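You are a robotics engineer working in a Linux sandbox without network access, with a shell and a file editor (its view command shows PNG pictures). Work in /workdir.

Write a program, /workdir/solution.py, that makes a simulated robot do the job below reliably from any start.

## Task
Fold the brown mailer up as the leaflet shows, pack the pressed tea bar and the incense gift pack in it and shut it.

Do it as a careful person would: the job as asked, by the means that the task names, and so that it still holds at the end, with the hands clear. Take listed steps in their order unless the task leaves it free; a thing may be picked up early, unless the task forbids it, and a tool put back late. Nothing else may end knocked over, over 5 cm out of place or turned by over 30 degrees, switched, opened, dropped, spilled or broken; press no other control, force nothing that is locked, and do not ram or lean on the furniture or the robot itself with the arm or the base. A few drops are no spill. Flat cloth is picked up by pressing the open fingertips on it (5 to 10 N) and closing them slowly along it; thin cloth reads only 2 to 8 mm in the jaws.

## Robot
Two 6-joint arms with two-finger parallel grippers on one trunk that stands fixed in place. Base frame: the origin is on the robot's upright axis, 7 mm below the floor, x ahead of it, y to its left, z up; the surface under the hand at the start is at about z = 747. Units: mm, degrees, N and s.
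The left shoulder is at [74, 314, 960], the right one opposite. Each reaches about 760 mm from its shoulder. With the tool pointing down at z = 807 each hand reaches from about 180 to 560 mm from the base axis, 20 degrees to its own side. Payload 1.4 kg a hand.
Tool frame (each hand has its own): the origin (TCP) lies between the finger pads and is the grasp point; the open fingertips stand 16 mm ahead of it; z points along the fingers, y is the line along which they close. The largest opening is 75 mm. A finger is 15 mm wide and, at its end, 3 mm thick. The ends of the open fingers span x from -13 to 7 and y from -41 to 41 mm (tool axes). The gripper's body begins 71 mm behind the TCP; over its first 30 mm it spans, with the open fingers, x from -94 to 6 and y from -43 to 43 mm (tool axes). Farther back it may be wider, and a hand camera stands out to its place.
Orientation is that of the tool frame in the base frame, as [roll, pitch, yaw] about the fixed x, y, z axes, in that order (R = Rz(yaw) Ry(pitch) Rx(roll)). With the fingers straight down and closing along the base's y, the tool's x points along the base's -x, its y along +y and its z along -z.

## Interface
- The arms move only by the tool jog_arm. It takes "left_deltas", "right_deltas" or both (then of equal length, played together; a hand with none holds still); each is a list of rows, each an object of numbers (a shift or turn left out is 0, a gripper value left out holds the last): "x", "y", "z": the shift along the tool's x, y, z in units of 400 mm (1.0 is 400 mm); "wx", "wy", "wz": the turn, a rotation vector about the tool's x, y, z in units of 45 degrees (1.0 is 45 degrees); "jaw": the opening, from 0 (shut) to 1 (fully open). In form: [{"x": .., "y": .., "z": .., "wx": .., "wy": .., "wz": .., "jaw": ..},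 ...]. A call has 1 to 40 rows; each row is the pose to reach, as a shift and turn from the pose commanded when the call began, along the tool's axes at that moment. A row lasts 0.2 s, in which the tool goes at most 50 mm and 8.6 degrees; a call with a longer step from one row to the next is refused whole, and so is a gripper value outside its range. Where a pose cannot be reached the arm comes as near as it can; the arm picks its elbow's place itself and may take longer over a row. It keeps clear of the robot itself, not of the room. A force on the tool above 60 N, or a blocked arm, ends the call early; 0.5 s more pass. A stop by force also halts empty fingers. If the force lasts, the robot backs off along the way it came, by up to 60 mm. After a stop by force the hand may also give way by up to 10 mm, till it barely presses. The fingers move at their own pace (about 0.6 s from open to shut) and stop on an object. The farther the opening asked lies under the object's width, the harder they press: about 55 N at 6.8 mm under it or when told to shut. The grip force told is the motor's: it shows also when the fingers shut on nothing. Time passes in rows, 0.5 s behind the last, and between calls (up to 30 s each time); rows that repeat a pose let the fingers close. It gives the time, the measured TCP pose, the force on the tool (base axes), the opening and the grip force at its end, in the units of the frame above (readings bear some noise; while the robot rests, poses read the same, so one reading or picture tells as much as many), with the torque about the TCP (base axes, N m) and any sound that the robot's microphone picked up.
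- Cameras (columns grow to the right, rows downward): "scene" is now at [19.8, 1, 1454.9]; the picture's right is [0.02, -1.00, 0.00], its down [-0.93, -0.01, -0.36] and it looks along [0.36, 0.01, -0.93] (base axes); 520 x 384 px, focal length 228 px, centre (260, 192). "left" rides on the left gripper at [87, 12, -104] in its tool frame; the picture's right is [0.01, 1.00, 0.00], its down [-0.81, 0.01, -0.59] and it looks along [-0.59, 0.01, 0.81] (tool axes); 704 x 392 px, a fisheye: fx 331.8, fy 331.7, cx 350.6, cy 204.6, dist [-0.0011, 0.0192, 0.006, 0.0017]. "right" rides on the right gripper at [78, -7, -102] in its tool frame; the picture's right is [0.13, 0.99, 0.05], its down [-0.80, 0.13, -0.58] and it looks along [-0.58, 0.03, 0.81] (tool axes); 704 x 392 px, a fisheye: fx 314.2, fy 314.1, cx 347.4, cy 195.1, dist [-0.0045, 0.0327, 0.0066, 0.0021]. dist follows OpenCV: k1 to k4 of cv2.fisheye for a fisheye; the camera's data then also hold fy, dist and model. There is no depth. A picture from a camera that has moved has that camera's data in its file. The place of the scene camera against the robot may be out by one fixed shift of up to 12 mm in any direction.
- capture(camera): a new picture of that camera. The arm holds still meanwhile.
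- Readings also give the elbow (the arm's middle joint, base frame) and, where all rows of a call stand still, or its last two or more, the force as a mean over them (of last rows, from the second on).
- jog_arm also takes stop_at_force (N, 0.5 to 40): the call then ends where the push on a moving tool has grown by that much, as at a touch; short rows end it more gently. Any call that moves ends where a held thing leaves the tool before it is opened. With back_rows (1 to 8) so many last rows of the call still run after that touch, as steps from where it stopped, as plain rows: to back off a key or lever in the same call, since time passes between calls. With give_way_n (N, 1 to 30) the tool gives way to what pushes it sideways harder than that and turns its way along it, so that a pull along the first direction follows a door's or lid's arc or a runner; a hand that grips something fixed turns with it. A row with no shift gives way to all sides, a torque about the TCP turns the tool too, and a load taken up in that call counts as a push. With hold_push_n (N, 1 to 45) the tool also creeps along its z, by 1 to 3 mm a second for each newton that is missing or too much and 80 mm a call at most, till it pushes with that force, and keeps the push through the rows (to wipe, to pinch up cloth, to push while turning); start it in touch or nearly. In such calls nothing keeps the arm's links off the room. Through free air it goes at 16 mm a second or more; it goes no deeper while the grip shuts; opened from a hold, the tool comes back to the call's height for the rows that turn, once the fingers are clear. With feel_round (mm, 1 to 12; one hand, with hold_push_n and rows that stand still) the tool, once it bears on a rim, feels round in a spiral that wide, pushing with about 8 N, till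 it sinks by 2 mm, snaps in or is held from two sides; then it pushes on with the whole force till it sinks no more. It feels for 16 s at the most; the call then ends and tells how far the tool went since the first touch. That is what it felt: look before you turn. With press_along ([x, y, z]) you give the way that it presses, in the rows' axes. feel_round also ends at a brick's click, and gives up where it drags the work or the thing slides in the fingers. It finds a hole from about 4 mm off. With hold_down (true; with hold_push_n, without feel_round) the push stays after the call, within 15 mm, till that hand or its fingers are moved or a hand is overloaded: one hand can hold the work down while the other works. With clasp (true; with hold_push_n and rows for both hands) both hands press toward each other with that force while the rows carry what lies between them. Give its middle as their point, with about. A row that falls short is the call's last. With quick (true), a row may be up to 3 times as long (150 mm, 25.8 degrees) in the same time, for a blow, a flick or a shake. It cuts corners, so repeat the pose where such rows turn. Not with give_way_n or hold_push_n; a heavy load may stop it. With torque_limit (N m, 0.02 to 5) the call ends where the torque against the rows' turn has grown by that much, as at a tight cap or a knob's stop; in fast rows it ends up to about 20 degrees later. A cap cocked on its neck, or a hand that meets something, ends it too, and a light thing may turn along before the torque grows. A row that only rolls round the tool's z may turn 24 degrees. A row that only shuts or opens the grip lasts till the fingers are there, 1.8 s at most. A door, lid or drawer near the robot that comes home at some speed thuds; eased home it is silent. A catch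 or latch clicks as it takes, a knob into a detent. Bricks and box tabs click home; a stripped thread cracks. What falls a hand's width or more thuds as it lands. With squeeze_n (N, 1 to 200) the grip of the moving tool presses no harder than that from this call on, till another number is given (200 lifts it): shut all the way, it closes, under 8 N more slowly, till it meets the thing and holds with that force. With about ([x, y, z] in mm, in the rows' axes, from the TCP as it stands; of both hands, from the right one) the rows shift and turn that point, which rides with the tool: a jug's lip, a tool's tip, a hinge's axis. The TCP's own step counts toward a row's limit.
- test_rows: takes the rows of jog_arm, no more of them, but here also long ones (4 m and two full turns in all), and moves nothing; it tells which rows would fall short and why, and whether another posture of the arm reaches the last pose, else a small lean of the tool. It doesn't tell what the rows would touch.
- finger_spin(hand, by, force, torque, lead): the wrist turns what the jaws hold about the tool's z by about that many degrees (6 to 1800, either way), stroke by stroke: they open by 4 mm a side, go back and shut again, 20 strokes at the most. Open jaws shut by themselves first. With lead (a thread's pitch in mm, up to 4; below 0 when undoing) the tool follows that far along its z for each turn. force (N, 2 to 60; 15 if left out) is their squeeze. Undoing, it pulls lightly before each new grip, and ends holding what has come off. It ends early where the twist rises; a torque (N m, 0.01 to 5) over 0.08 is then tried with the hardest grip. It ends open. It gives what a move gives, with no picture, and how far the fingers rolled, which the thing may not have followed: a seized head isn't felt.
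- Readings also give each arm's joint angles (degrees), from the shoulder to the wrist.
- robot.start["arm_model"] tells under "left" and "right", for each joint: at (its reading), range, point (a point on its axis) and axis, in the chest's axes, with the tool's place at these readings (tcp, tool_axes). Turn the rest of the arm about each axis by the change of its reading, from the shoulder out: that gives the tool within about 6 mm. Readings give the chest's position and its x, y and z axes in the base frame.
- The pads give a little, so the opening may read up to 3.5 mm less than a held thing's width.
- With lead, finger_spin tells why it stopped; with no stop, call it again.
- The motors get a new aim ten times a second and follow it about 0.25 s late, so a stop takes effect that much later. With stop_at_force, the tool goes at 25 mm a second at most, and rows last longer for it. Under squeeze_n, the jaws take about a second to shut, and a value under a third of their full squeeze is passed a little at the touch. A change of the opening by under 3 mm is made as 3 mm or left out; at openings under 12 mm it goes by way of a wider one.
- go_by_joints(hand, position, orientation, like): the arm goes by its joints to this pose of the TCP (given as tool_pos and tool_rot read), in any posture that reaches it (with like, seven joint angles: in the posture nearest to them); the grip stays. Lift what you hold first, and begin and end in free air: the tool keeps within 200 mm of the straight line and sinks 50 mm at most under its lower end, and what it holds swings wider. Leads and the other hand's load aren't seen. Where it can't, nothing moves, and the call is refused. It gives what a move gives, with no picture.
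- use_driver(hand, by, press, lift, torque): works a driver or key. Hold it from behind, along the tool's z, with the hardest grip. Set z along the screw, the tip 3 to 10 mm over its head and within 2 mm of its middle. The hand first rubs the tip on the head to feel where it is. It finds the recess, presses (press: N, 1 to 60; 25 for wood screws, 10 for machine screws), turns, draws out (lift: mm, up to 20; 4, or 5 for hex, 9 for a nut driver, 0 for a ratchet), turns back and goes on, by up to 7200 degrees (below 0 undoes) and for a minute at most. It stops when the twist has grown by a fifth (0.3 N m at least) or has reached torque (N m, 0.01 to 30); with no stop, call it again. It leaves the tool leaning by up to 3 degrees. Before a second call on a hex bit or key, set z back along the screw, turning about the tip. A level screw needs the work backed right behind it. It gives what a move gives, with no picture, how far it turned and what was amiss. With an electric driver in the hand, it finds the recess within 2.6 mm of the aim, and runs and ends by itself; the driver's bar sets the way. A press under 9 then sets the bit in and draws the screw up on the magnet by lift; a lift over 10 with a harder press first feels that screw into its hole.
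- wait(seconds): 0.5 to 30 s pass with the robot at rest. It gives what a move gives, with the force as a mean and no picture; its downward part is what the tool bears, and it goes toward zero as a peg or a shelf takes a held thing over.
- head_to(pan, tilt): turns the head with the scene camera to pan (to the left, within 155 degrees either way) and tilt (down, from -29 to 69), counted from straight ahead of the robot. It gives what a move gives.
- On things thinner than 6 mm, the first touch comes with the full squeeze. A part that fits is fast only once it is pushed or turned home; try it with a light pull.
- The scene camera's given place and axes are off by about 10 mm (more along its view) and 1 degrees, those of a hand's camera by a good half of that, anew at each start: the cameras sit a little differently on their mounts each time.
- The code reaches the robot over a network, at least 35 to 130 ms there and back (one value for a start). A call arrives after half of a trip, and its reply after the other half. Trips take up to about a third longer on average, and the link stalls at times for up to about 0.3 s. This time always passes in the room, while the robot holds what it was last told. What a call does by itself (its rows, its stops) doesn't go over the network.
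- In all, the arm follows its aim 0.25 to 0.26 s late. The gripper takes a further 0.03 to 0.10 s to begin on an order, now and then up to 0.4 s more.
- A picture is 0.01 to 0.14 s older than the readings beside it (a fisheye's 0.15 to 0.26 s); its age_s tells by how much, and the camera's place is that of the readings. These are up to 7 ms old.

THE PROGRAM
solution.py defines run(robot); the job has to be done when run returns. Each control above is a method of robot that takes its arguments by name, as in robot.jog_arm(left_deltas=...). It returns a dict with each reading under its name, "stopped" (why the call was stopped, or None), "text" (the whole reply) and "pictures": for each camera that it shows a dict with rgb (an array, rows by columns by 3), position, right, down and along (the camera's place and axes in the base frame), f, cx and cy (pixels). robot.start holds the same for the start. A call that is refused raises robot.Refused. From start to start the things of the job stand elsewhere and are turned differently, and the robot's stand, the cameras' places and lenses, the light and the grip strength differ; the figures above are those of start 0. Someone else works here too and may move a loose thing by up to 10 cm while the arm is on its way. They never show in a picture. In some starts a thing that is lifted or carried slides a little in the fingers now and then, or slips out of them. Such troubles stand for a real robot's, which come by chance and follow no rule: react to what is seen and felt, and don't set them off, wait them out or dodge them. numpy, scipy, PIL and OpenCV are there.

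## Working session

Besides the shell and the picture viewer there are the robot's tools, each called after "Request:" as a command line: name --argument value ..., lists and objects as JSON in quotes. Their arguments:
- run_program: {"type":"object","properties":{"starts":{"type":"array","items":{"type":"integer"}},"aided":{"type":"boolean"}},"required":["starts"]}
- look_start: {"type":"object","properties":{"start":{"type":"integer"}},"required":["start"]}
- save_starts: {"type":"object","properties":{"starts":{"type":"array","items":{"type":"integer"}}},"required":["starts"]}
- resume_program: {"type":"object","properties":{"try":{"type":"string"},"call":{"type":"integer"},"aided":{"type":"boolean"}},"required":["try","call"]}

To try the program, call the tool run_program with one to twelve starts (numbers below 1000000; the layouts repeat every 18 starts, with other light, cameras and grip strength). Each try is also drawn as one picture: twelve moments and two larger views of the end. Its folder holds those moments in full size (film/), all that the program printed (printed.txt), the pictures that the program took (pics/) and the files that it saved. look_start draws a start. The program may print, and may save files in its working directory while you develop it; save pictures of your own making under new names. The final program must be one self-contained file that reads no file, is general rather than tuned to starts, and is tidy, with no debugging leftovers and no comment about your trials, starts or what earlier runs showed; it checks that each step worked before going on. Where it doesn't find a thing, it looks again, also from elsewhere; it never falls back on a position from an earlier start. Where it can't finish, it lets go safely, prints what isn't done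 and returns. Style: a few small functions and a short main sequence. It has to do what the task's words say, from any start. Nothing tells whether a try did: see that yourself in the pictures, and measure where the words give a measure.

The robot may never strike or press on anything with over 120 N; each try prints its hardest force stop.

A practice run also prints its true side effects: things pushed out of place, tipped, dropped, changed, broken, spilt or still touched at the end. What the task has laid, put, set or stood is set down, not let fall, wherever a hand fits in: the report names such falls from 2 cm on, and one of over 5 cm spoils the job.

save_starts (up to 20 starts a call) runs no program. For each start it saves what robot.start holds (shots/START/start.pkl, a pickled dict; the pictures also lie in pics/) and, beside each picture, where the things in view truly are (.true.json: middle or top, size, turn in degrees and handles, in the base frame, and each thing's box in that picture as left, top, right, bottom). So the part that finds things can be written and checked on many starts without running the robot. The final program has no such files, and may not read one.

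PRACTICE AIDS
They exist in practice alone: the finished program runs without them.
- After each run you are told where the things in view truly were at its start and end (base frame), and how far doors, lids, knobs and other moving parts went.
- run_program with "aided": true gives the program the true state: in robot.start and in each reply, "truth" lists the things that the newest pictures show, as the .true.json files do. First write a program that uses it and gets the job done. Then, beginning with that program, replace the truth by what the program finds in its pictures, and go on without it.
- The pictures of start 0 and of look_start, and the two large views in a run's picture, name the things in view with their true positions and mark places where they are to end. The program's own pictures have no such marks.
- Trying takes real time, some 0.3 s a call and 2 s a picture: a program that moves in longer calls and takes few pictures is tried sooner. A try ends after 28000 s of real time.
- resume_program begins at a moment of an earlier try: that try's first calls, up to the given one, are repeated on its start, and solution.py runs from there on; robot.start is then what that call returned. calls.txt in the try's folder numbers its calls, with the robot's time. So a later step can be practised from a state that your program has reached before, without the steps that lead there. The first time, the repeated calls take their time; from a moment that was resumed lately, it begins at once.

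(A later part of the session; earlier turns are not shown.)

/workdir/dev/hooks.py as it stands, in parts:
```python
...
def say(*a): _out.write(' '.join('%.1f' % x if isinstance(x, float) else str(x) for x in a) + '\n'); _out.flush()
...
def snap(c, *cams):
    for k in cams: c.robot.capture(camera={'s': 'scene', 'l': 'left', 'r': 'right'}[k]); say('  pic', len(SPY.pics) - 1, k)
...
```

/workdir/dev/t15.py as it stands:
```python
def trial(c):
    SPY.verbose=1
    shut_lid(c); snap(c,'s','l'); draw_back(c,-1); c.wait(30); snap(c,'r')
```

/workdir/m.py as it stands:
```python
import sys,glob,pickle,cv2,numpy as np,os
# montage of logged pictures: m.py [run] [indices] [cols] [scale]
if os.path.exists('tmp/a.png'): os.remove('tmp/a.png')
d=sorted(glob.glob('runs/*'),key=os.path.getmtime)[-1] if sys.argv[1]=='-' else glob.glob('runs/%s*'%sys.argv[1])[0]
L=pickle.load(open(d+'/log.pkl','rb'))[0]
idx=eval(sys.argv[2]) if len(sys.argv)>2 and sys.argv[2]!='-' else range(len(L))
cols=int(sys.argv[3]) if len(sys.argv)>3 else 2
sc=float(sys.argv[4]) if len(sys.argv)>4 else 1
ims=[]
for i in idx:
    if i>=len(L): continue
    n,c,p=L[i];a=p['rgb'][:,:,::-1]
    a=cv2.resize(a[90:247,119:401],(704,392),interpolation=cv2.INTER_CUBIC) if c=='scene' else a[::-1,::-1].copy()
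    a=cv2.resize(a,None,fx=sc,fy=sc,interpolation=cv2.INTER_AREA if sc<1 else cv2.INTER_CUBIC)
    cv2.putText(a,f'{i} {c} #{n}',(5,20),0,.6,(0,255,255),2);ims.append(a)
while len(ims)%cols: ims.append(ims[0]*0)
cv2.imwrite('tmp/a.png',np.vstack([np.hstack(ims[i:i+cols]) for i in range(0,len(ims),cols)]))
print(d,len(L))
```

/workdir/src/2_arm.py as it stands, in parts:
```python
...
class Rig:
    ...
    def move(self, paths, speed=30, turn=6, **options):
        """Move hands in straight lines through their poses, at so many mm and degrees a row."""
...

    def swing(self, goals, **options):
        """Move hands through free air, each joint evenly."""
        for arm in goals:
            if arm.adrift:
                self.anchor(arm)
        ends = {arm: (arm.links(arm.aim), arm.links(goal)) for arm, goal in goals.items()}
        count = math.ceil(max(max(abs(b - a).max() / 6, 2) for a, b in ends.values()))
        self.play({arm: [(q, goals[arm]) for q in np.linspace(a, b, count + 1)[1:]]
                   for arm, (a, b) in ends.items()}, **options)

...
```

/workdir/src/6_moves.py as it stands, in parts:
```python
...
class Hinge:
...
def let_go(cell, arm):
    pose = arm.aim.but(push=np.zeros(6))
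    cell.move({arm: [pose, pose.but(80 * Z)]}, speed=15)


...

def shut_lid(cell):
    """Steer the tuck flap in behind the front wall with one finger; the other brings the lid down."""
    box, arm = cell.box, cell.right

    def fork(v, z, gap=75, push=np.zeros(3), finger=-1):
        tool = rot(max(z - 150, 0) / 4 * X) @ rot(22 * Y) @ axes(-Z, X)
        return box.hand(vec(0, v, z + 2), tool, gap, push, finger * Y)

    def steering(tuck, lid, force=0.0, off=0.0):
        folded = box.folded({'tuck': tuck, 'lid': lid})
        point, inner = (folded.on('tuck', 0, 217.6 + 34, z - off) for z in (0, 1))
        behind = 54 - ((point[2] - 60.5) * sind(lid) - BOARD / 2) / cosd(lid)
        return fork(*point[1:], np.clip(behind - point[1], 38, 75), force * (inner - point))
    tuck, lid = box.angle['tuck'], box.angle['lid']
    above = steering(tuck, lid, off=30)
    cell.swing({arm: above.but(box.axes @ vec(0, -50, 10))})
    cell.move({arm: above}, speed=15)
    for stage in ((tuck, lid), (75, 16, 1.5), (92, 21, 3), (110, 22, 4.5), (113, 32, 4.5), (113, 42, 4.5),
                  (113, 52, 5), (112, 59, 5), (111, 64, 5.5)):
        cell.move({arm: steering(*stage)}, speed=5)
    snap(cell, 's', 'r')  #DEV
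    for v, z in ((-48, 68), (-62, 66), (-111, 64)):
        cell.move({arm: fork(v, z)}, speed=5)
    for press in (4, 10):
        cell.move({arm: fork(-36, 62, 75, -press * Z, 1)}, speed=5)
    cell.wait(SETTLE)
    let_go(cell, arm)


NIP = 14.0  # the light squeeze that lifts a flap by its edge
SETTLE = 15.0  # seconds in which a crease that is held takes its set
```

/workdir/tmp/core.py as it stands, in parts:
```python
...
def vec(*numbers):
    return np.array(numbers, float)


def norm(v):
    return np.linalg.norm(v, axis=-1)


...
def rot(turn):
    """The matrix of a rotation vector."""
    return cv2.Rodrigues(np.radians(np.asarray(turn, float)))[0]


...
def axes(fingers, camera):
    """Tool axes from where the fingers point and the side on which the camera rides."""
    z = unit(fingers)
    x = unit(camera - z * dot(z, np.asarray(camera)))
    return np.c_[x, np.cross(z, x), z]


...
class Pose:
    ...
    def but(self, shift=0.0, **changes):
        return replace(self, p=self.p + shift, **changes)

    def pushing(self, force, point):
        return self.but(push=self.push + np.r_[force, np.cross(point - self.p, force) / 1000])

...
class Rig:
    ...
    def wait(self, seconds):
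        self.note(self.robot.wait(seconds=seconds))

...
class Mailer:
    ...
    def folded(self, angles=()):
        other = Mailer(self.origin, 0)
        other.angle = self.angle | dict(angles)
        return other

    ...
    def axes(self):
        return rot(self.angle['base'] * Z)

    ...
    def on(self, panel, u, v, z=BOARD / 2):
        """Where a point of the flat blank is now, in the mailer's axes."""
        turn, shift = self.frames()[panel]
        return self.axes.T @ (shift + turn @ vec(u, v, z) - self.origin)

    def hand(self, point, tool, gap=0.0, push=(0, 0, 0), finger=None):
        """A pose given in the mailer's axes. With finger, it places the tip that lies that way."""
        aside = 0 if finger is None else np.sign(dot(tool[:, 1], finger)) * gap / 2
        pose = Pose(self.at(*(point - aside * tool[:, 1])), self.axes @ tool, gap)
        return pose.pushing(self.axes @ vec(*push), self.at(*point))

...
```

Request:
resume_program --try "043_start17" --call 372 --aided true

```text
start 17: the program ran to its end; ended at 1002 s after 26 calls; force stops 0; side effects: gift mailer lid is still touched; picture: runs/044_start17/film.png
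truly, at the start (base frame, mm): brown mailer middle [395.0, 37.0, 735.0], turned -88.0 degrees; pressed tea bar middle [402.0, 321.0, 743.0], turned -76.0 degrees; brown mailer inside top [399.0, 37.0, 736.0], turned -88.0 degrees; incense gift pack middle [464.0, -356.0, 742.0], turned -45.0 degrees; brown mailer right inner wall middle [402.0, -156.0, 735.0], turned to 0.0 degrees (shut 90.0, open 0.0); brown mailer left outer wall middle [391.0, 165.0, 735.0], turned to -0.0 degrees (shut 90.0, open 0.0); brown mailer right wall top middle [401.0, -124.0, 735.0], turned to 0.0 degrees (shut 90.0, open 0.0); brown mailer left wall top middle [390.0, 198.0, 735.0], turned to 0.0 degrees (shut 90.0, open 0.0); brown mailer left front ear middle [309.0, 153.0, 735.0], turned to -0.0 degrees (shut 90.0, open 0.0); brown mailer right outer wall middle [400.0, -91.0, 735.0], turned to -0.0 degrees (shut 90.0, open 0.0); brown mailer left inner wall middle [388.0, 230.0, 735.0], turned to 0.0 degrees (shut 90.0, open 0.0); brown mailer right front ear middle [317.0, -84.0, 735.0], turned to -0.0 degrees (shut 90.0, open 0.0); brown mailer left back ear middle [473.0, 158.0, 735.0], turned to 0.0 degrees (shut 90.0, open 0.0); brown mailer right back ear middle [482.0, -79.0, 735.0], turned to 0.0 degrees (shut 90.0, open 0.0); brown mailer front wall middle [312.0, 34.0, 735.0], turned to 0.0 degrees (shut 90.0, open 0.0); brown mailer back wall middle [479.0, 40.0, 735.0], turned to -0.0 degrees (shut 90.0, open 0.0)
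truly, at the end (base frame, mm): brown mailer middle [358.0, 12.0, 735.0], turned -116.0 degrees; pressed tea bar middle [402.0, 321.0, 743.0], turned -76.0 degrees; brown mailer inside top [362.0, 10.0, 736.0], turned -116.0 degrees; incense gift pack middle [464.0, -356.0, 742.0], turned -45.0 degrees; brown mailer tuck flap middle [359.0, 12.0, 903.0], turned to 56.4 degrees (shut 90.0, open 0.0); brown mailer lid middle [393.0, -5.0, 845.0], turned to 13.8 degrees (shut 90.0, open 0.0); brown mailer right lid wing middle [336.0, -76.0, 840.0], turned to 86.3 degrees (shut 90.0, open 0.0); brown mailer right wall top middle [316.0, -74.0, 794.0], turned to 91.2 degrees (shut 90.0, open 0.0); brown mailer left lid wing middle [413.0, 84.0, 840.0], turned to 85.1 degrees (shut 90.0, open 0.0); brown mailer left wall top middle [399.0, 98.0, 794.0], turned to 94.9 degrees (shut 90.0, open 0.0); brown mailer back wall middle [406.0, -11.0, 765.0], turned to 91.2 degrees (shut 90.0, open 0.0); brown mailer front wall middle [309.0, 36.0, 764.0], turned to 89.8 degrees (shut 90.0, open 0.0); brown mailer right inner wall middle [318.0, -70.0, 765.0], turned to 88.1 degrees (shut 90.0, open 0.0); brown mailer right outer wall middle [315.0, -77.0, 765.0], turned to 89.5 degrees (shut 90.0, open 0.0); brown mailer left front ear middle [372.0, 111.0, 763.0], turned to 89.5 degrees (shut 90.0, open 0.0); brown mailer left outer wall middle [401.0, 101.0, 765.0], turned to 89.6 degrees (shut 90.0, open 0.0)
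truly, parts that move: brown mailer right inner wall turns from 90 (shut) to 0 (open) degrees: 0 at the start, 0 to 88.1 on the way, 88.1 at the end; brown mailer left outer wall turns from 90 (shut) to 0 (open) degrees: -0 at the start, -0 to 90.4 on the way, 89.6 at the end; brown mailer right wall top turns from 90 (shut) to 0 (open) degrees: 0 at the start, 0 to 91.3 on the way, 91.2 at the end; brown mailer left wall top turns from 90 (shut) to 0 (open) degrees: 0 at the start, 0 to 95 on the way, 94.9 at the end; brown mailer left front ear turns from 90 (shut) to 0 (open) degrees: -0 at the start, -0 to 89.5 on the way, 89.5 at the end; brown mailer right outer wall turns from 90 (shut) to 0 (open) degrees: -0 at the start, -0 to 90.4 on the way, 89.5 at the end; brown mailer left inner wall turns from 90 (shut) to 0 (open) degrees: 0 at the start, 0 to 89.6 on the way, 84.4 at the end; brown mailer right front ear turns from 90 (shut) to 0 (open) degrees: -0 at the start, -0 to -0 on the way, -0 at the end
```

```bash
cd /workdir && ./o 110
```

```text
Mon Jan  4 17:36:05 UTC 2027
/workdir/runs/044_start17
374 r[ -0.8  17.5 227. ] F[2 0 0] g38.4/0 | Lt=95 Lo=90 Li=85 Lw=85 Tk=54 F=90 B=89 Rw=86 Rt=91 Ri=88 Ro=90 M(417, 1, 735, -91, 0)
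375 r[  0.8  67.2 217.4] F[ 2 -4 -2] g38.4/0 | 
376 r[  1.6  48.6 190.5] F[-1  1  1] g38.4/0 | Lid=2
377 r[ -0.6  19.5 170. ] F[-1  2  3] g38.2/0 | Tk=70 Lid=15 B=91
378 r[ -0.7  13.8 155.6] F[ 1 -3  5] g38.4/0 | Tk=90 Lid=18
379 r[ -0.1  17.4 144.3] F[ 2 -4  5] g38.4/0 | Tk=114 Lid=14
380 r[ -0.7  21.1 132.4] F[-1  2  2] g37.7/5 | Tk=132 Lid=9
381 r[ -1.7  22.4 120.4] F[0 2 2] g42.2/2 | Lid=7
382 r[ -0.7  23.5 101.5] F[-2  1  2] g52.1/0 | Lid=6 Tk=77 B=91
383 r[-0.4 23.4 94.3] F[ 1 -1  2] g61.9/0 | Tk=86
384 r[-3.6 34.5 94.3] F[ 1 -4  2] g72.7/0 | Lid=1 Tk=93 B=89
  pic 0 s
386 | Rbe=90
  pic 1 r
387 r[-3.5 10.3 91. ] F[1 2 9] g72.7/0 | Lid=10 Tk=86
388 r[-5.5  7.4 90.8] F[0 4 6] g73.0/1 | Lid=12 Tk=84 B=91
389 r[ -4.7 -21.6  87.5] F[1 6 3] g73.2/3 | Lid=21 Li=84 Tk=79 M(395, 4, 735, -101, 0)
390 r[ -4.3 -25.3  83.3] F[1 5 7] g73.2/3 | Lid=26 Tk=72
391 r[ -5.6 -25.8  81.7] F[ 2  4 13] g73.7/5 | 
392 | 
393 r[  4.8 -59.7 143.8] F[ 2  1 -2] g73.0/0 | Tk=54 Lid=16 M(366, 7, 738, -116, 2)
  pic 2 s
395 | Lfe=90
  pic 3 l
396 l[-200.9   -8.1  116.4] F[ 1 -4  0] g0.0/44 | Tk=56 Lid=14 M(358, 12, 735, -116, 0)
397 | 
  pic 4 r
END 398 | true F=90 B=91 Lid=14 Tk=56 Rfe=90 Rbe=90 Ro=90 Rt=91 Ri=88 Rw=86 Lfe=90 Lbe=90 Lo=90 Lt=95 Li=84 Lw=85
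```

```bash
cd /workdir && python3 - <<'E'
s=open('/workdir/src/2_arm.py').read()
s=s.replace('''    def swing(self, goals''','''    def follow(self, arm, poses, most=8.0, **options):
        """Go through poses one by one, leaning against whatever holds the hand back from them."""
        force = np.zeros(3)
        for pose in poses:
            self.move({arm: pose.pushing(force, pose.p)}, **options)
            force = force + vec(0.15, 0.15, 0.3) * (pose.p - arm.pose.p)
            force *= min(1, most / norm(force))
            say('   miss', (pose.p - arm.pose.p) @ self.box.axes, force @ self.box.axes) if SPY.verbose else 0  #DEV

    def swing(self, goals''')
open('/workdir/src/2_arm.py','w').write(s)
s=open('/workdir/src/6_moves.py').read()
s=s.replace('''        point, inner = (folded.on('tuck', 0, 217.6 + 34, z - off) for z in (0, 1))
''','''        point = folded.on('tuck', 0, 217.6 + 34, -off)
''').replace("38, 75), force * (inner - point))","38, 75), -force * Z)")
s=s.replace('''    for stage in ((tuck, lid), (75, 16, 1.5), (92, 21, 3), (110, 22, 4.5), (113, 32, 4.5), (113, 42, 4.5),
                  (113, 52, 5), (112, 59, 5), (111, 64, 5.5)):
        cell.move({arm: steering(*stage)}, speed=5)
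''','''    cell.follow(arm, [steering(*stage) for stage in (
        (tuck, lid), (75, 16, 1), (92, 21, 2), (110, 22, 2), (115, 30, 2), (115, 38, 2), (115, 46, 2),
        (115, 53, 2), (114, 59, 2), (112, 64, 2))], speed=5)
''')
open('/workdir/src/6_moves.py','w').write(s)
E
./mk t15 043 tuck
```

```text
resume 043_start17 372
```

Request:
resume_program --try "043_start17" --call 372 --aided true

```text
start 17: the program ran to its end; ended at 1004 s after 27 calls; force stops 0; side effects: gift mailer lid is still touched; picture: runs/045_start17/film.png
truly, at the start (base frame, mm): brown mailer middle [395.0, 37.0, 735.0], turned -88.0 degrees; pressed tea bar middle [402.0, 321.0, 743.0], turned -76.0 degrees; brown mailer inside top [399.0, 37.0, 736.0], turned -88.0 degrees; incense gift pack middle [464.0, -356.0, 742.0], turned -45.0 degrees; brown mailer right inner wall middle [402.0, -156.0, 735.0], turned to 0.0 degrees (shut 90.0, open 0.0); brown mailer left outer wall middle [391.0, 165.0, 735.0], turned to -0.0 degrees (shut 90.0, open 0.0); brown mailer right wall top middle [401.0, -124.0, 735.0], turned to 0.0 degrees (shut 90.0, open 0.0); brown mailer left wall top middle [390.0, 198.0, 735.0], turned to 0.0 degrees (shut 90.0, open 0.0); brown mailer left front ear middle [309.0, 153.0, 735.0], turned to -0.0 degrees (shut 90.0, open 0.0); brown mailer right outer wall middle [400.0, -91.0, 735.0], turned to -0.0 degrees (shut 90.0, open 0.0); brown mailer left inner wall middle [388.0, 230.0, 735.0], turned to 0.0 degrees (shut 90.0, open 0.0); brown mailer right front ear middle [317.0, -84.0, 735.0], turned to -0.0 degrees (shut 90.0, open 0.0); brown mailer left back ear middle [473.0, 158.0, 735.0], turned to 0.0 degrees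 (shut 90.0, open 0.0); brown mailer right back ear middle [482.0, -79.0, 735.0], turned to 0.0 degrees (shut 90.0, open 0.0); brown mailer front wall middle [312.0, 34.0, 735.0], turned to 0.0 degrees (shut 90.0, open 0.0); brown mailer back wall middle [479.0, 40.0, 735.0], turned to -0.0 degrees (shut 90.0, open 0.0)
truly, at the end (base frame, mm): brown mailer middle [362.0, 7.0, 735.0], turned -110.0 degrees; pressed tea bar middle [402.0, 321.0, 743.0], turned -76.0 degrees; brown mailer inside top [365.0, 6.0, 736.0], turned -110.0 degrees; incense gift pack middle [464.0, -356.0, 742.0], turned -45.0 degrees; brown mailer tuck flap middle [358.0, 9.0, 895.0], turned to 70.0 degrees (shut 90.0, open 0.0); brown mailer lid middle [397.0, -5.0, 844.0], turned to 15.9 degrees (shut 90.0, open 0.0); brown mailer right lid wing middle [347.0, -81.0, 838.0], turned to 86.3 degrees (shut 90.0, open 0.0); brown mailer right wall top middle [329.0, -82.0, 794.0], turned to 91.2 degrees (shut 90.0, open 0.0); brown mailer left lid wing middle [407.0, 85.0, 838.0], turned to 85.1 degrees (shut 90.0, open 0.0); brown mailer left wall top middle [394.0, 97.0, 794.0], turned to 94.8 degrees (shut 90.0, open 0.0); brown mailer front wall middle [311.0, 26.0, 764.0], turned to 89.8 degrees (shut 90.0, open 0.0); brown mailer back wall middle [412.0, -11.0, 765.0], turned to 91.2 degrees (shut 90.0, open 0.0); brown mailer right inner wall middle [331.0, -79.0, 765.0], turned to 88.1 degrees (shut 90.0, open 0.0); brown mailer right outer wall middle [328.0, -85.0, 765.0], turned to 89.5 degrees (shut 90.0, open 0.0); brown mailer left outer wall middle [395.0, 100.0, 765.0], turned to 89.6 degrees (shut 90.0, open 0.0); brown mailer left front ear middle [365.0, 107.0, 763.0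], turned to 89.5 degrees (shut 90.0, open 0.0)
truly, parts that move: brown mailer right inner wall turns from 90 (shut) to 0 (open) degrees: 0 at the start, 0 to 88.1 on the way, 88.1 at the end; brown mailer left outer wall turns from 90 (shut) to 0 (open) degrees: -0 at the start, -0 to 89.6 on the way, 89.6 at the end; brown mailer right wall top turns from 90 (shut) to 0 (open) degrees: 0 at the start, 0 to 91.3 on the way, 91.2 at the end; brown mailer left wall top turns from 90 (shut) to 0 (open) degrees: 0 at the start, 0 to 95 on the way, 94.8 at the end; brown mailer left front ear turns from 90 (shut) to 0 (open) degrees: -0 at the start, -0 to 89.5 on the way, 89.5 at the end; brown mailer right outer wall turns from 90 (shut) to 0 (open) degrees: -0 at the start, -0 to 89.5 on the way, 89.5 at the end; brown mailer left inner wall turns from 90 (shut) to 0 (open) degrees: 0 at the start, 0 to 85.3 on the way, 84.5 at the end; brown mailer right front ear turns from 90 (shut) to 0 (open) degrees: -0 at the start, -0 to 89.5 on the way, 89.5 at the end
```

```bash
cd /workdir && ./o 110
```

```text
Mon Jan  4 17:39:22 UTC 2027
/workdir/runs/045_start17
374 r[ -0.8  17.5 227. ] F[2 0 0] g38.4/0 | Lt=95 Lo=90 Li=85 Lw=85 Tk=54 F=90 B=89 Rw=86 Rt=91 Ri=88 Rfe=90 M(417, 1, 735, -91, 0)
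375 r[  0.8  67.2 217.4] F[ 2 -4 -2] g38.4/0 | 
376 r[  1.6  48.6 190.5] F[-1  1  1] g38.4/0 | Lid=2 Rbe=90
   miss [-1.6  1.   1.3] [-0.2  0.1  0.4]
377 r[ -0.7  23.3 174. ] F[0 2 2] g38.2/0 | Tk=67 Lid=12 B=91
   miss [  0.6 -10.8  -8. ] [-0.2 -1.5 -2. ]
378 r[ -0.7  -8.7 143.4] F[-2  2  4] g38.4/0 | Tk=77 Lid=31 Ro=90
   miss [ 1.6 13.   5.7] [ 0.1  0.5 -0.3]
379 r[  0.   -4.6 139.4] F[ 0 -2  5] g38.4/1 | Tk=86
   miss [-0.5 15.6 -0.6] [ 0.   2.8 -0.5]
380 r[  2.8   1.2 133.9] F[-2 -1  7] g38.6/2 | Tk=106
   miss [-3.3  2.4 -6.6] [-0.5  3.2 -2.5]
381 r[  0.8   0.6 119.4] F[-2  0  5] g38.6/2 | Tk=125
   miss [-0.9 -6.4 -2.9] [-0.6  2.2 -3.3]
382 r[ -1.4   3.8 107.4] F[-1  2  5] g47.3/2 | Tk=130 Lid=26
   miss [  1.7 -14.6  -2.8] [-0.4  0.  -4.2]
383 r[-1.6  4.8 95.7] F[1 0 5] g50.2/2 | Lid=27 Tk=132 M(416, 1, 735, -91, 0)
   miss [  2.4 -17.6  -2.2] [-0.  -2.6 -4.8]
384 r[-2.9  2.9 87.5] F[-1  3  7] g60.0/4 | Tk=124
   miss [  3.8 -14.7  -3.8] [ 0.5 -4.8 -6. ]
385 r[-3.1  1.7 80.7] F[0 2 9] g71.5/6 | Lid=26 Tk=111
   miss [  4.1 -10.1  -5.2] [ 0.9 -5.1 -6.1]
  pic 0 s
  pic 1 r
388 r[-3.   8.3 82.9] F[0 0 6] g74.9/0 | Tk=105
389 r[-1.5  1.5 81.1] F[-1  5  3] g74.9/0 | Lid=29
390 r[ -3.3 -24.8  83.8] F[0 7 3] g74.9/0 | Lid=27 Li=84 Tk=91 M(395, 3, 735, -102, 0)
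391 r[ -3.2 -26.7  81.6] F[1 5 6] g74.9/0 | 
392 r[ -4.3 -26.6  80.3] F[ 1  4 16] g74.9/0 | Lid=28
393 | 
394 r[  3.8 -58.4 144.2] F[ 1  1 -1] g74.9/0 | Tk=70 Lid=24 M(382, 3, 735, -108, 0)
  pic 2 s
396 | Lfe=90
  pic 3 l
397 l[-200.3   -7.3  116.9] F[ 1 -2  0] g0.0/45 | Lid=16 M(362, 7, 735, -110, 0)
398 | 
  pic 4 r
END 399 | true F=90 B=91 Lid=16 Tk=70 Rfe=90 Rbe=90 Ro=90 Rt=91 Ri=88 Rw=86 Lfe=90 Lbe=90 Lo=90 Lt=95 Li=84 Lw=85
```

```bash
cd /workdir && python3 m.py - "[0,1,3,4]" 2 1
```

```text
runs/045_start17 5
```

View /workdir/tmp/a.png

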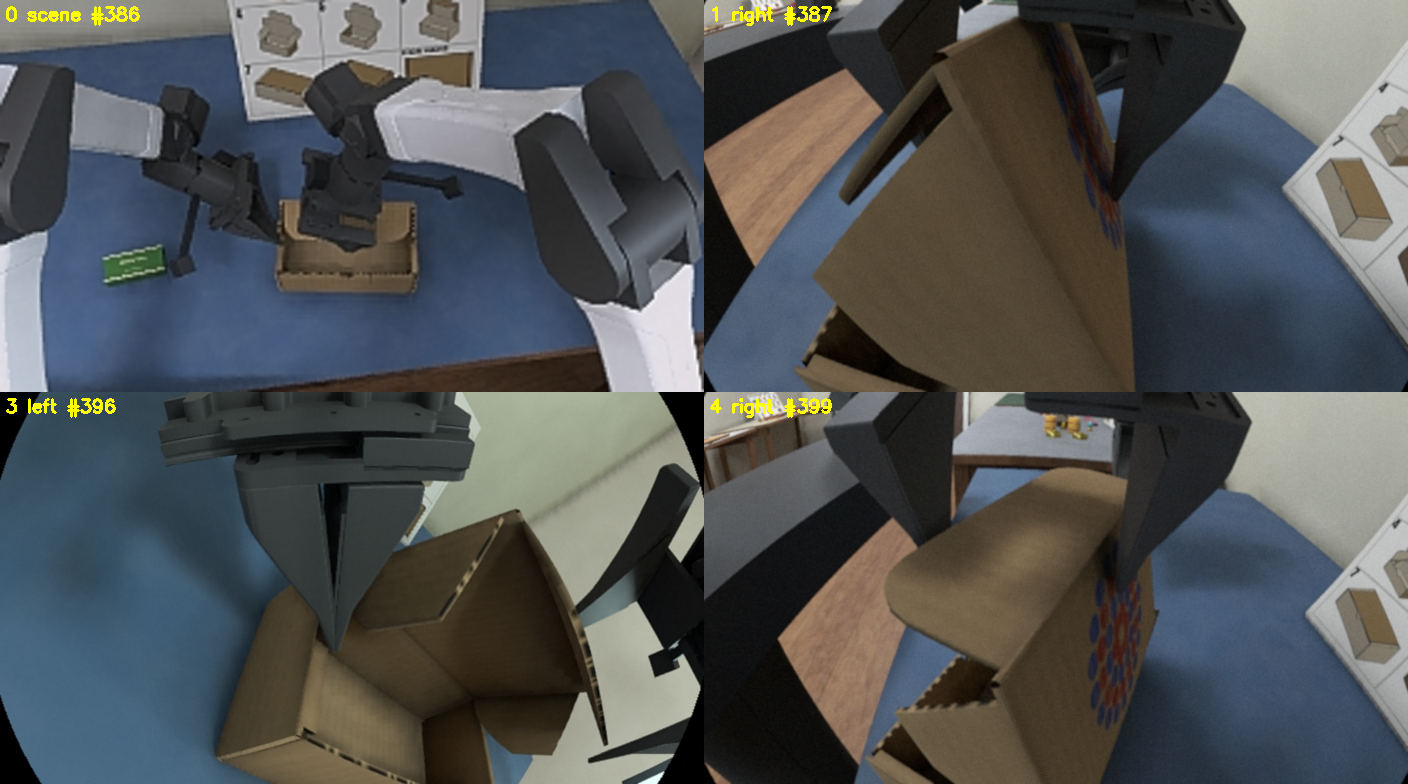

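```bash
cd /workdir && python3 - <<'E'
s=open('/workdir/src/2_arm.py').read()
a=s.index('    def follow'); b=s.index('    def swing')
s=s[:a]+'''    def follow(self, arm, poses, most=30.0, **options):
        """Reach poses one by one, aiming up to so many mm beyond them while the hand is held back."""
        beyond = np.zeros(3)
        for pose in poses:
            for _ in range(3):
                self.move({arm: pose.but(beyond)}, **options)
                miss = pose.p - arm.pose.p
                beyond = beyond + 0.8 * miss
                beyond *= min(1, most / norm(beyond))
                say('   miss', miss @ self.box.axes, beyond @ self.box.axes) if SPY.verbose > 1 else 0  #DEV
                if norm(miss) < 4:
                    break

'''+s[b:]
open('/workdir/src/2_arm.py','w').write(s)
E
sed -i 's/SPY.verbose=1/SPY.verbose=2/' dev/t15.py; ./mk t15 043 tuck
```

```text
resume 043_start17 372
```

Request:
resume_program --try "043_start17" --call 372 --aided true

```text
start 17: the program ran to its end; ended at 1011 s after 36 calls; force stops 0; side effects: gift mailer lid is still touched; picture: runs/046_start17/film.png
truly, at the start (base frame, mm): brown mailer middle [395.0, 37.0, 735.0], turned -88.0 degrees; pressed tea bar middle [402.0, 321.0, 743.0], turned -76.0 degrees; brown mailer inside top [399.0, 37.0, 736.0], turned -88.0 degrees; incense gift pack middle [464.0, -356.0, 742.0], turned -45.0 degrees; brown mailer right inner wall middle [402.0, -156.0, 735.0], turned to 0.0 degrees (shut 90.0, open 0.0); brown mailer left outer wall middle [391.0, 165.0, 735.0], turned to -0.0 degrees (shut 90.0, open 0.0); brown mailer right wall top middle [401.0, -124.0, 735.0], turned to 0.0 degrees (shut 90.0, open 0.0);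 brown mailer left wall top middle [390.0, 198.0, 735.0], turned to 0.0 degrees (shut 90.0, open 0.0); brown mailer left front ear middle [309.0, 153.0, 735.0], turned to -0.0 degrees (shut 90.0, open 0.0); brown mailer right outer wall middle [400.0, -91.0, 735.0], turned to -0.0 degrees (shut 90.0, open 0.0); brown mailer left inner wall middle [388.0, 230.0, 735.0], turned to 0.0 degrees (shut 90.0, open 0.0); brown mailer right front ear middle [317.0, -84.0, 735.0], turned to -0.0 degrees (shut 90.0, open 0.0); brown mailer left back ear middle [473.0, 158.0, 735.0], turned to 0.0 degrees (shut 90.0, open 0.0); brown mailer right back ear middle [482.0, -79.0, 735.0], turned to 0.0 degrees (shut 90.0, open 0.0); brown mailer front wall middle [312.0, 34.0, 735.0], turned to 0.0 degrees (shut 90.0, open 0.0); brown mailer back wall middle [479.0, 40.0, 735.0], turned to -0.0 degrees (shut 90.0, open 0.0)
truly, at the end (base frame, mm): brown mailer middle [387.0, 0.0, 735.0], turned -105.0 degrees; pressed tea bar middle [402.0, 321.0, 743.0], turned -76.0 degrees; brown mailer inside top [391.0, -1.0, 736.0], turned -105.0 degrees; incense gift pack middle [464.0, -356.0, 742.0], turned -45.0 degrees; brown mailer tuck flap middle [361.0, 7.0, 877.0], turned to 72.7 degrees (shut 90.0, open 0.0); brown mailer lid middle [412.0, -6.0, 839.0], turned to 29.8 degrees (shut 90.0, open 0.0); brown mailer right lid wing middle [371.0, -87.0, 828.0], turned to 86.4 degrees (shut 90.0, open 0.0); brown mailer right wall top middle [363.0, -92.0, 794.0], turned to 91.2 degrees (shut 90.0, open 0.0); brown mailer front wall middle [335.0, 14.0, 764.0], turned to 89.8 degrees (shut 90.0, open 0.0); brown mailer left lid wing middle [417.0, 84.0, 828.0], turned to 85.1 degrees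 (shut 90.0, open 0.0); brown mailer left wall top middle [412.0, 92.0, 794.0], turned to 94.6 degrees (shut 90.0, open 0.0); brown mailer right inner wall middle [364.0, -88.0, 765.0], turned to 88.1 degrees (shut 90.0, open 0.0); brown mailer right outer wall middle [362.0, -95.0, 765.0], turned to 89.5 degrees (shut 90.0, open 0.0); brown mailer left outer wall middle [413.0, 95.0, 765.0], turned to 89.6 degrees (shut 90.0, open 0.0); brown mailer back wall middle [439.0, -14.0, 765.0], turned to 91.3 degrees (shut 90.0, open 0.0); brown mailer left front ear middle [382.0, 100.0, 763.0], turned to 89.5 degrees (shut 90.0, open 0.0)
truly, parts that move: brown mailer right inner wall turns from 90 (shut) to 0 (open) degrees: 0 at the start, 0 to 88.1 on the way, 88.1 at the end; brown mailer left outer wall turns from 90 (shut) to 0 (open) degrees: -0 at the start, -0 to 89.6 on the way, 89.6 at the end; brown mailer right wall top turns from 90 (shut) to 0 (open) degrees: 0 at the start, 0 to 91.3 on the way, 91.2 at the end; brown mailer left wall top turns from 90 (shut) to 0 (open) degrees: 0 at the start, 0 to 95 on the way, 94.6 at the end; brown mailer left front ear turns from 90 (shut) to 0 (open) degrees: -0 at the start, -0 to 89.5 on the way, 89.5 at the end; brown mailer right outer wall turns from 90 (shut) to 0 (open) degrees: -0 at the start, -0 to 89.5 on the way, 89.5 at the end; brown mailer left inner wall turns from 90 (shut) to 0 (open) degrees: 0 at the start, 0 to 85.3 on the way, 84.7 at the end; brown mailer right front ear turns from 90 (shut) to 0 (open) degrees: -0 at the start, -0 to 89.5 on the way, 89.5 at the end
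```

```bash
cd /workdir && ./o 110
```

```text
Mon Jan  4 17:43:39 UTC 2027
/workdir/runs/046_start17
374 r[ -0.1  16.8 226.4] F[ 2 -1 -1] g38.4/0 | Lt=95 Lo=90 Li=85 Lw=85 Tk=54 F=90 B=89 Rw=86 Rt=91 Ri=88 Rfe=90 M(417, 1, 735, -91, 0)
375 r[ -0.1  66.6 217.1] F[ 3 -4 -2] g38.4/0 | 
376 r[  1.9  50.  192.4] F[0 0 1] g38.4/0 | Rbe=90
   miss [-1.9 -0.4 -0.5] [-1.5 -0.3 -0.4]
377 r[ -1.   19.9 171.4] F[0 2 3] g38.2/0 | Tk=70 Lid=13 B=91
   miss [ 1.2 -7.6 -5.6] [-0.6 -6.5 -4.9]
378 r[ -1.1  13.7 167. ] F[-1  3  4] g38.2/0 | Tk=73 Lid=17 Ro=90
   miss [ 1.1 -1.3 -1.1] [ 0.3 -7.5 -5.8]
379 r[ -1.1  -1.7 147.3] F[ 2 -1  4] g38.4/0 | Tk=84 Lid=27
   miss [1.2 7.3 1.9] [ 1.3 -1.7 -4.2]
380 r[ -1.   -1.7 146.7] F[ 1 -4  3] g38.4/0 | 
   miss [1.  7.3 2.5] [ 2.1  4.2 -2.2]
381 r[ -0.9   2.8 149.9] F[ 1 -4  4] g38.4/1 | Lid=24
   miss [ 0.9  2.9 -0.7] [ 2.8  6.5 -2.8]
382 r[ -0.6   4.  144.1] F[ 2 -5  5] g38.4/1 | Tk=94 Lid=25
   miss [ 0.6  5.4 -5.4] [ 3.2 10.9 -7.1]
383 r[ -0.5   5.7 139.7] F[ 1 -3  5] g38.4/1 | Tk=104
   miss [ 0.5  3.7 -0.9] [ 3.6 13.8 -7.9]
384 r[  1.4   5.5 126.6] F[-1  0  4] g38.2/2 | Tk=120
   miss [-1.4 -3.9  0.5] [ 2.5 10.8 -7.5]
385 r[  0.3   4.4 125.8] F[-1  2  5] g38.4/2 | Tk=121 Lid=26
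   miss [-0.3 -2.7  1.3] [ 2.3  8.6 -6.4]
386 r[ -0.1   0.7 119.8] F[0 1 4] g38.4/2 | Tk=123 Lid=31
   miss [ 0.1 -6.7 -3.4] [ 2.4  3.3 -9.1]
387 r[ -0.7  -1.1 117.7] F[-1  2  5] g38.4/2 | Tk=124 Lid=32
   miss [ 0.7 -4.8 -1.3] [  2.9  -0.6 -10.2]
388 r[ -0.9  -2.3 116.7] F[-1  2  6] g38.4/3 | Lw=86 Lid=33
   miss [ 0.9 -3.6 -0.2] [  3.6  -3.5 -10.4]
389 r[ -1.2  -6.  107.7] F[-1  1  5] g43.4/3 | Lw=88 Lid=39
   miss [ 1.2 -3.9 -3. ] [  4.6  -6.6 -12.7]
390 r[ -1.2  -6.2 106. ] F[-1  3  6] g43.4/4 | Lid=40 Rw=87
   miss [ 1.2 -3.8 -1.3] [  5.5  -9.7 -13.8]
391 r[ -1.1  -7.2 105.4] F[-1  2  4] g43.4/3 | Lid=41
   miss [ 1.1 -2.8 -0.7] [  6.4 -11.9 -14.3]
392 r[-1.  -9.2 94.1] F[-1  0  7] g52.1/3 | Tk=122 Lid=46
   miss [ 1.  -1.7 -0.3] [  7.2 -13.2 -14.6]
393 r[-1.4 -7.1 84.5] F[0 1 8] g59.5/2 | Lid=50 Tk=123
   miss [ 1.4 -2.5 -0.3] [  8.3 -15.2 -14.8]
394 r[-1.3 -3.8 75.9] F[-1  1  6] g73.0/2 | Lid=48 Tk=120
   miss [ 1.3 -2.6 -0. ] [  9.3 -17.3 -14.8]
  pic 0 s
  pic 1 r
397 r[-2.2 -1.4 80.4] F[ 3 -1  3] g73.0/2 | Lid=41 Tk=119
398 r[-2.1 -1.3 79.7] F[0 4 3] g73.2/3 | Tk=118
399 r[ -8.7 -27.1  86.2] F[-1  7  1] g73.4/4 | Lw=89 Tk=105 Lid=42 M(404, 2, 735, -97, 0)
400 r[ -8.6 -29.   84. ] F[1 4 8] g73.7/6 | 
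401 r[ -9.2 -29.1  82.2] F[ 0  2 15] g73.9/6 | Lid=44
402 | 
403 r[  1.6 -61.3 146.3] F[ 1  0 -2] g72.7/1 | Lw=86 Tk=73 Lid=34 Rw=86 M(397, 2, 735, -101, 0)
  pic 2 s
405 | Lfe=90
  pic 3 l
406 l[-199.7   -7.   119.5] F[ 1 -2  0] g0.0/44 | Lid=30 Lw=85 M(387, 0, 735, -105, 0)
407 | 
  pic 4 r
END 408 | true F=90 B=91 Lid=30 Tk=73 Rfe=90 Rbe=90 Ro=90 Rt=91 Ri=88 Rw=86 Lfe=90 Lbe=90 Lo=90 Lt=95 Li=85 Lw=85
```

```bash
cd /workdir && python3 - <<'E'
s=open('/workdir/src/6_moves.py').read()
a=s.index('def shut_lid'); b=s.index("NIP = 14.0")
s=s[:a]+'''def shut_lid(cell):
    """Wedge the lid and its tuck flap between the fingers, swing them in, and press the lid down."""
    box, arm = cell.box, cell.right

    def fork(point, lean, gap=38, press=0.0, finger=-1):
        return box.hand(point + 2 * Z, rot(lean * X) @ rot(22 * Y) @ axes(-Z, X), gap, -press * Z, finger * Y)

    def on_tuck(tuck, lid, lean, press=0.0, off=0.0):
        return fork(box.folded({'tuck': tuck, 'lid': lid}).on('tuck', 0, 217.6 + 33, -off), lean, press=press)

    def on_lid(lid, lean, gap, press, back=38):
        return fork(box.folded({'lid': lid}).on('lid', 0, 217.6 - back, 0), lean, gap, press, 1)
    tuck, lid = box.angle['tuck'], box.angle['lid']
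    above = on_tuck(tuck, lid, 16, off=30)
    cell.swing({arm: above.but(box.axes @ vec(0, -50, 10))})
    cell.move({arm: [above, on_tuck(tuck, lid, 10)]}, speed=12)
    cell.follow(arm, [on_tuck(*stage) for stage in (
        (75, 17, 4, 2), (90, 24, 0, 3), (108, 25, 0, 4), (122, 31, 0, 4), (122, 41, 8, 4), (122, 51, 16, 4),
        (121, 61, 24, 3), (119, 69, 30, 3))], speed=5)
    snap(cell, 's', 'r')  #DEV
    for stage in ((70, 14, 60, 3), (80, 4, 70, 4), (90, -4, 70, 5), (90, -4, 70, 10, 22)):
        cell.move({arm: on_lid(*stage)}, speed=5, turn=3)
    cell.wait(SETTLE)
    let_go(cell, arm)


'''+s[b:]
open('/workdir/src/6_moves.py','w').write(s)
E
sed -i 's/SPY.verbose=2/SPY.verbose=1/' dev/t15.py; ./mk t15 043 tuck
```

```text
resume 043_start17 372
```

Request:
resume_program --try "043_start17" --call 372 --aided true

```text
start 17: the program ran to its end; ended at 1013 s after 36 calls; force stops 0; side effects: none; picture: runs/047_start17/film.png
truly, at the start (base frame, mm): brown mailer middle [395.0, 37.0, 735.0], turned -88.0 degrees; pressed tea bar middle [402.0, 321.0, 743.0], turned -76.0 degrees; brown mailer inside top [399.0, 37.0, 736.0], turned -88.0 degrees; incense gift pack middle [464.0, -356.0, 742.0], turned -45.0 degrees; brown mailer right inner wall middle [402.0, -156.0, 735.0], turned to 0.0 degrees (shut 90.0, open 0.0); brown mailer left outer wall middle [391.0, 165.0, 735.0], turned to -0.0 degrees (shut 90.0, open 0.0); brown mailer right wall top middle [401.0, -124.0, 735.0], turned to 0.0 degrees (shut 90.0, open 0.0); brown mailer left wall top middle [390.0, 198.0, 735.0], turned to 0.0 degrees (shut 90.0, open 0.0); brown mailer left front ear middle [309.0, 153.0, 735.0], turned to -0.0 degrees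 (shut 90.0, open 0.0); brown mailer right outer wall middle [400.0, -91.0, 735.0], turned to -0.0 degrees (shut 90.0, open 0.0); brown mailer left inner wall middle [388.0, 230.0, 735.0], turned to 0.0 degrees (shut 90.0, open 0.0); brown mailer right front ear middle [317.0, -84.0, 735.0], turned to -0.0 degrees (shut 90.0, open 0.0); brown mailer left back ear middle [473.0, 158.0, 735.0], turned to 0.0 degrees (shut 90.0, open 0.0); brown mailer right back ear middle [482.0, -79.0, 735.0], turned to 0.0 degrees (shut 90.0, open 0.0); brown mailer front wall middle [312.0, 34.0, 735.0], turned to 0.0 degrees (shut 90.0, open 0.0); brown mailer back wall middle [479.0, 40.0, 735.0], turned to -0.0 degrees (shut 90.0, open 0.0)
truly, at the end (base frame, mm): brown mailer middle [403.0, -2.0, 735.0], turned -98.0 degrees; pressed tea bar middle [402.0, 321.0, 743.0], turned -76.0 degrees; brown mailer inside top [407.0, -3.0, 736.0], turned -98.0 degrees; incense gift pack middle [464.0, -356.0, 742.0], turned -45.0 degrees; brown mailer tuck flap middle [350.0, 5.0, 844.0], turned to 67.8 degrees (shut 90.0, open 0.0); brown mailer lid middle [414.0, -4.0, 825.0], turned to 51.8 degrees (shut 90.0, open 0.0); brown mailer right lid wing middle [389.0, -89.0, 809.0], turned to 88.0 degrees (shut 90.0, open 0.0); brown mailer front wall middle [349.0, 5.0, 764.0], turned to 90.5 degrees (shut 90.0, open 0.0); brown mailer right wall top middle [390.0, -97.0, 794.0], turned to 91.3 degrees (shut 90.0, open 0.0); brown mailer left lid wing middle [412.0, 85.0, 809.0], turned to 87.8 degrees (shut 90.0, open 0.0); brown mailer left wall top middle [415.0, 92.0, 794.0], turned to 95.0 degrees (shut 90.0, open 0.0); brown mailer left outer wall middle [416.0, 95.0, 765.0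], turned to 89.6 degrees (shut 90.0, open 0.0); brown mailer right inner wall middle [391.0, -93.0, 765.0], turned to 88.1 degrees (shut 90.0, open 0.0); brown mailer right outer wall middle [390.0, -100.0, 765.0], turned to 89.5 degrees (shut 90.0, open 0.0); brown mailer back wall middle [456.0, -9.0, 765.0], turned to 91.1 degrees (shut 90.0, open 0.0)
truly, parts that move: brown mailer right inner wall turns from 90 (shut) to 0 (open) degrees: 0 at the start, 0 to 88.1 on the way, 88.1 at the end; brown mailer left outer wall turns from 90 (shut) to 0 (open) degrees: -0 at the start, -0 to 89.6 on the way, 89.6 at the end; brown mailer right wall top turns from 90 (shut) to 0 (open) degrees: 0 at the start, 0 to 91.3 on the way, 91.3 at the end; brown mailer left wall top turns from 90 (shut) to 0 (open) degrees: 0 at the start, 0 to 95 on the way, 95 at the end; brown mailer left front ear turns from 90 (shut) to 0 (open) degrees: -0 at the start, -0 to -0 on the way, -0 at the end; brown mailer right outer wall turns from 90 (shut) to 0 (open) degrees: -0 at the start, -0 to 89.5 on the way, 89.5 at the end; brown mailer left inner wall turns from 90 (shut) to 0 (open) degrees: 0 at the start, 0 to 85.3 on the way, 85.3 at the end; brown mailer right front ear turns from 90 (shut) to 0 (open) degrees: -0 at the start, -0 to 89.5 on the way, 89.5 at the end
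```

```bash
cd /workdir && ./o 110; python3 m.py - "[0,1,3,4]" 2 .8
```

```text
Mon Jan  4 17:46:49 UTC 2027
/workdir/runs/047_start17
374 r[ -0.1  17.6 227. ] F[ 2 -3 -1] g38.4/0 | Lt=95 Lo=90 Li=85 Lw=85 Tk=54 F=90 B=89 Rw=86 Rt=91 Ri=88 Rfe=90 M(417, 1, 735, -91, 0)
375 r[ -0.3  50.7 191.6] F[ 0 -1  1] g38.4/0 | Rbe=90
376 r[ -0.2  19.3 169.9] F[-2  5  4] g38.2/0 | Tk=70 Lid=15 B=91
377 r[ -0.4  12.2 165. ] F[1 0 3] g38.2/0 | Tk=72 Lid=19 Ro=90
378 r[ -0.3 -10.7 141.3] F[-1  1  4] g38.4/0 | Lw=87 Tk=76 Lid=34
379 r[ -0.2  -5.7 145.2] F[ 1 -2  2] g38.4/1 | Lw=85 Lid=31
380 r[  0.3  -2.4 147.2] F[ 2 -4  4] g38.4/1 | Lid=29
381 r[  0.2  -1.5 139. ] F[ 2 -4  6] g38.6/2 | Tk=91 Lid=30
382 r[  0.4  -1.6 136.2] F[ 0 -5  5] g38.6/2 | Tk=95 Lid=31
383 r[  0.6   0.7 135.8] F[ 2 -6  5] g38.6/2 | Tk=98
384 r[  1.5   2.3 123.9] F[-1 -4  5] g38.6/2 | Tk=117 Lid=30
385 r[  3.1  13.8 109.9] F[0 0 3] g37.9/6 | Tk=140 Lid=25
386 r[  0.8  13.1 110.2] F[-2  5  0] g37.0/4 | Tk=142 Lid=23
387 r[  1.2   6.6 111.8] F[-2  5  0] g37.0/4 | Lid=24 M(413, -1, 736, -93, 0)
388 r[  3.8  -9.8 107. ] F[-1  5 -1] g37.0/3 | Tk=141 Lid=30 M(403, -2, 735, -97, 0)
389 r[  3.6 -11.2 105.3] F[2 3 3] g37.2/4 | 
390 r[  3.2 -12.  104.5] F[2 3 2] g37.2/5 | Lid=32 M(403, -2, 735, -98, 0)
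391 r[  1.9 -18.   97.4] F[1 3 4] g37.2/4 | Lw=88 Lid=41 Rw=87
392 r[  0.3 -22.4  89.3] F[3 0 6] g37.0/3 | Lid=49
393 r[ -0.8 -29.7  75.5] F[2 0 6] g37.0/3 | Tk=138 Lid=65 Rw=88
394 r[ -1.3 -30.   74.5] F[ 4 -3  6] g37.0/3 | Lid=66
395 r[ -0.9 -29.   74.7] F[ 4 -2  4] g37.0/4 | 
  pic 0 s
  pic 1 r
398 r[ -1.3 -34.5  80.9] F[ 1 -1  3] g60.5/2 | Tk=111 Lid=59
399 r[ -1.5 -38.6  78.4] F[0 0 4] g69.8/1 | Lid=65 Tk=94
400 r[ -1.7 -41.7  71.5] F[ 1 -2  6] g69.6/0 | Lid=81 Tk=74
401 r[ -1.2 -43.7  67.9] F[-2  2  8] g69.8/1 | Lid=83 Tk=68
402 | F=90
403 r[  1.  -58.6 146.6] F[ 1  0 -1] g69.6/0 | Lid=52
  pic 2 s
  pic 3 l
406 l[-201.1   -7.5  117.8] F[ 0 -2  0] g0.0/45 | 
407 | 
  pic 4 r
END 408 | true F=90 B=91 Lid=52 Tk=68 Rfe=90 Rbe=90 Ro=90 Rt=91 Ri=88 Rw=88 Lfe=90 Lbe=90 Lo=90 Lt=95 Li=85 Lw=88
runs/047_start17 5
```

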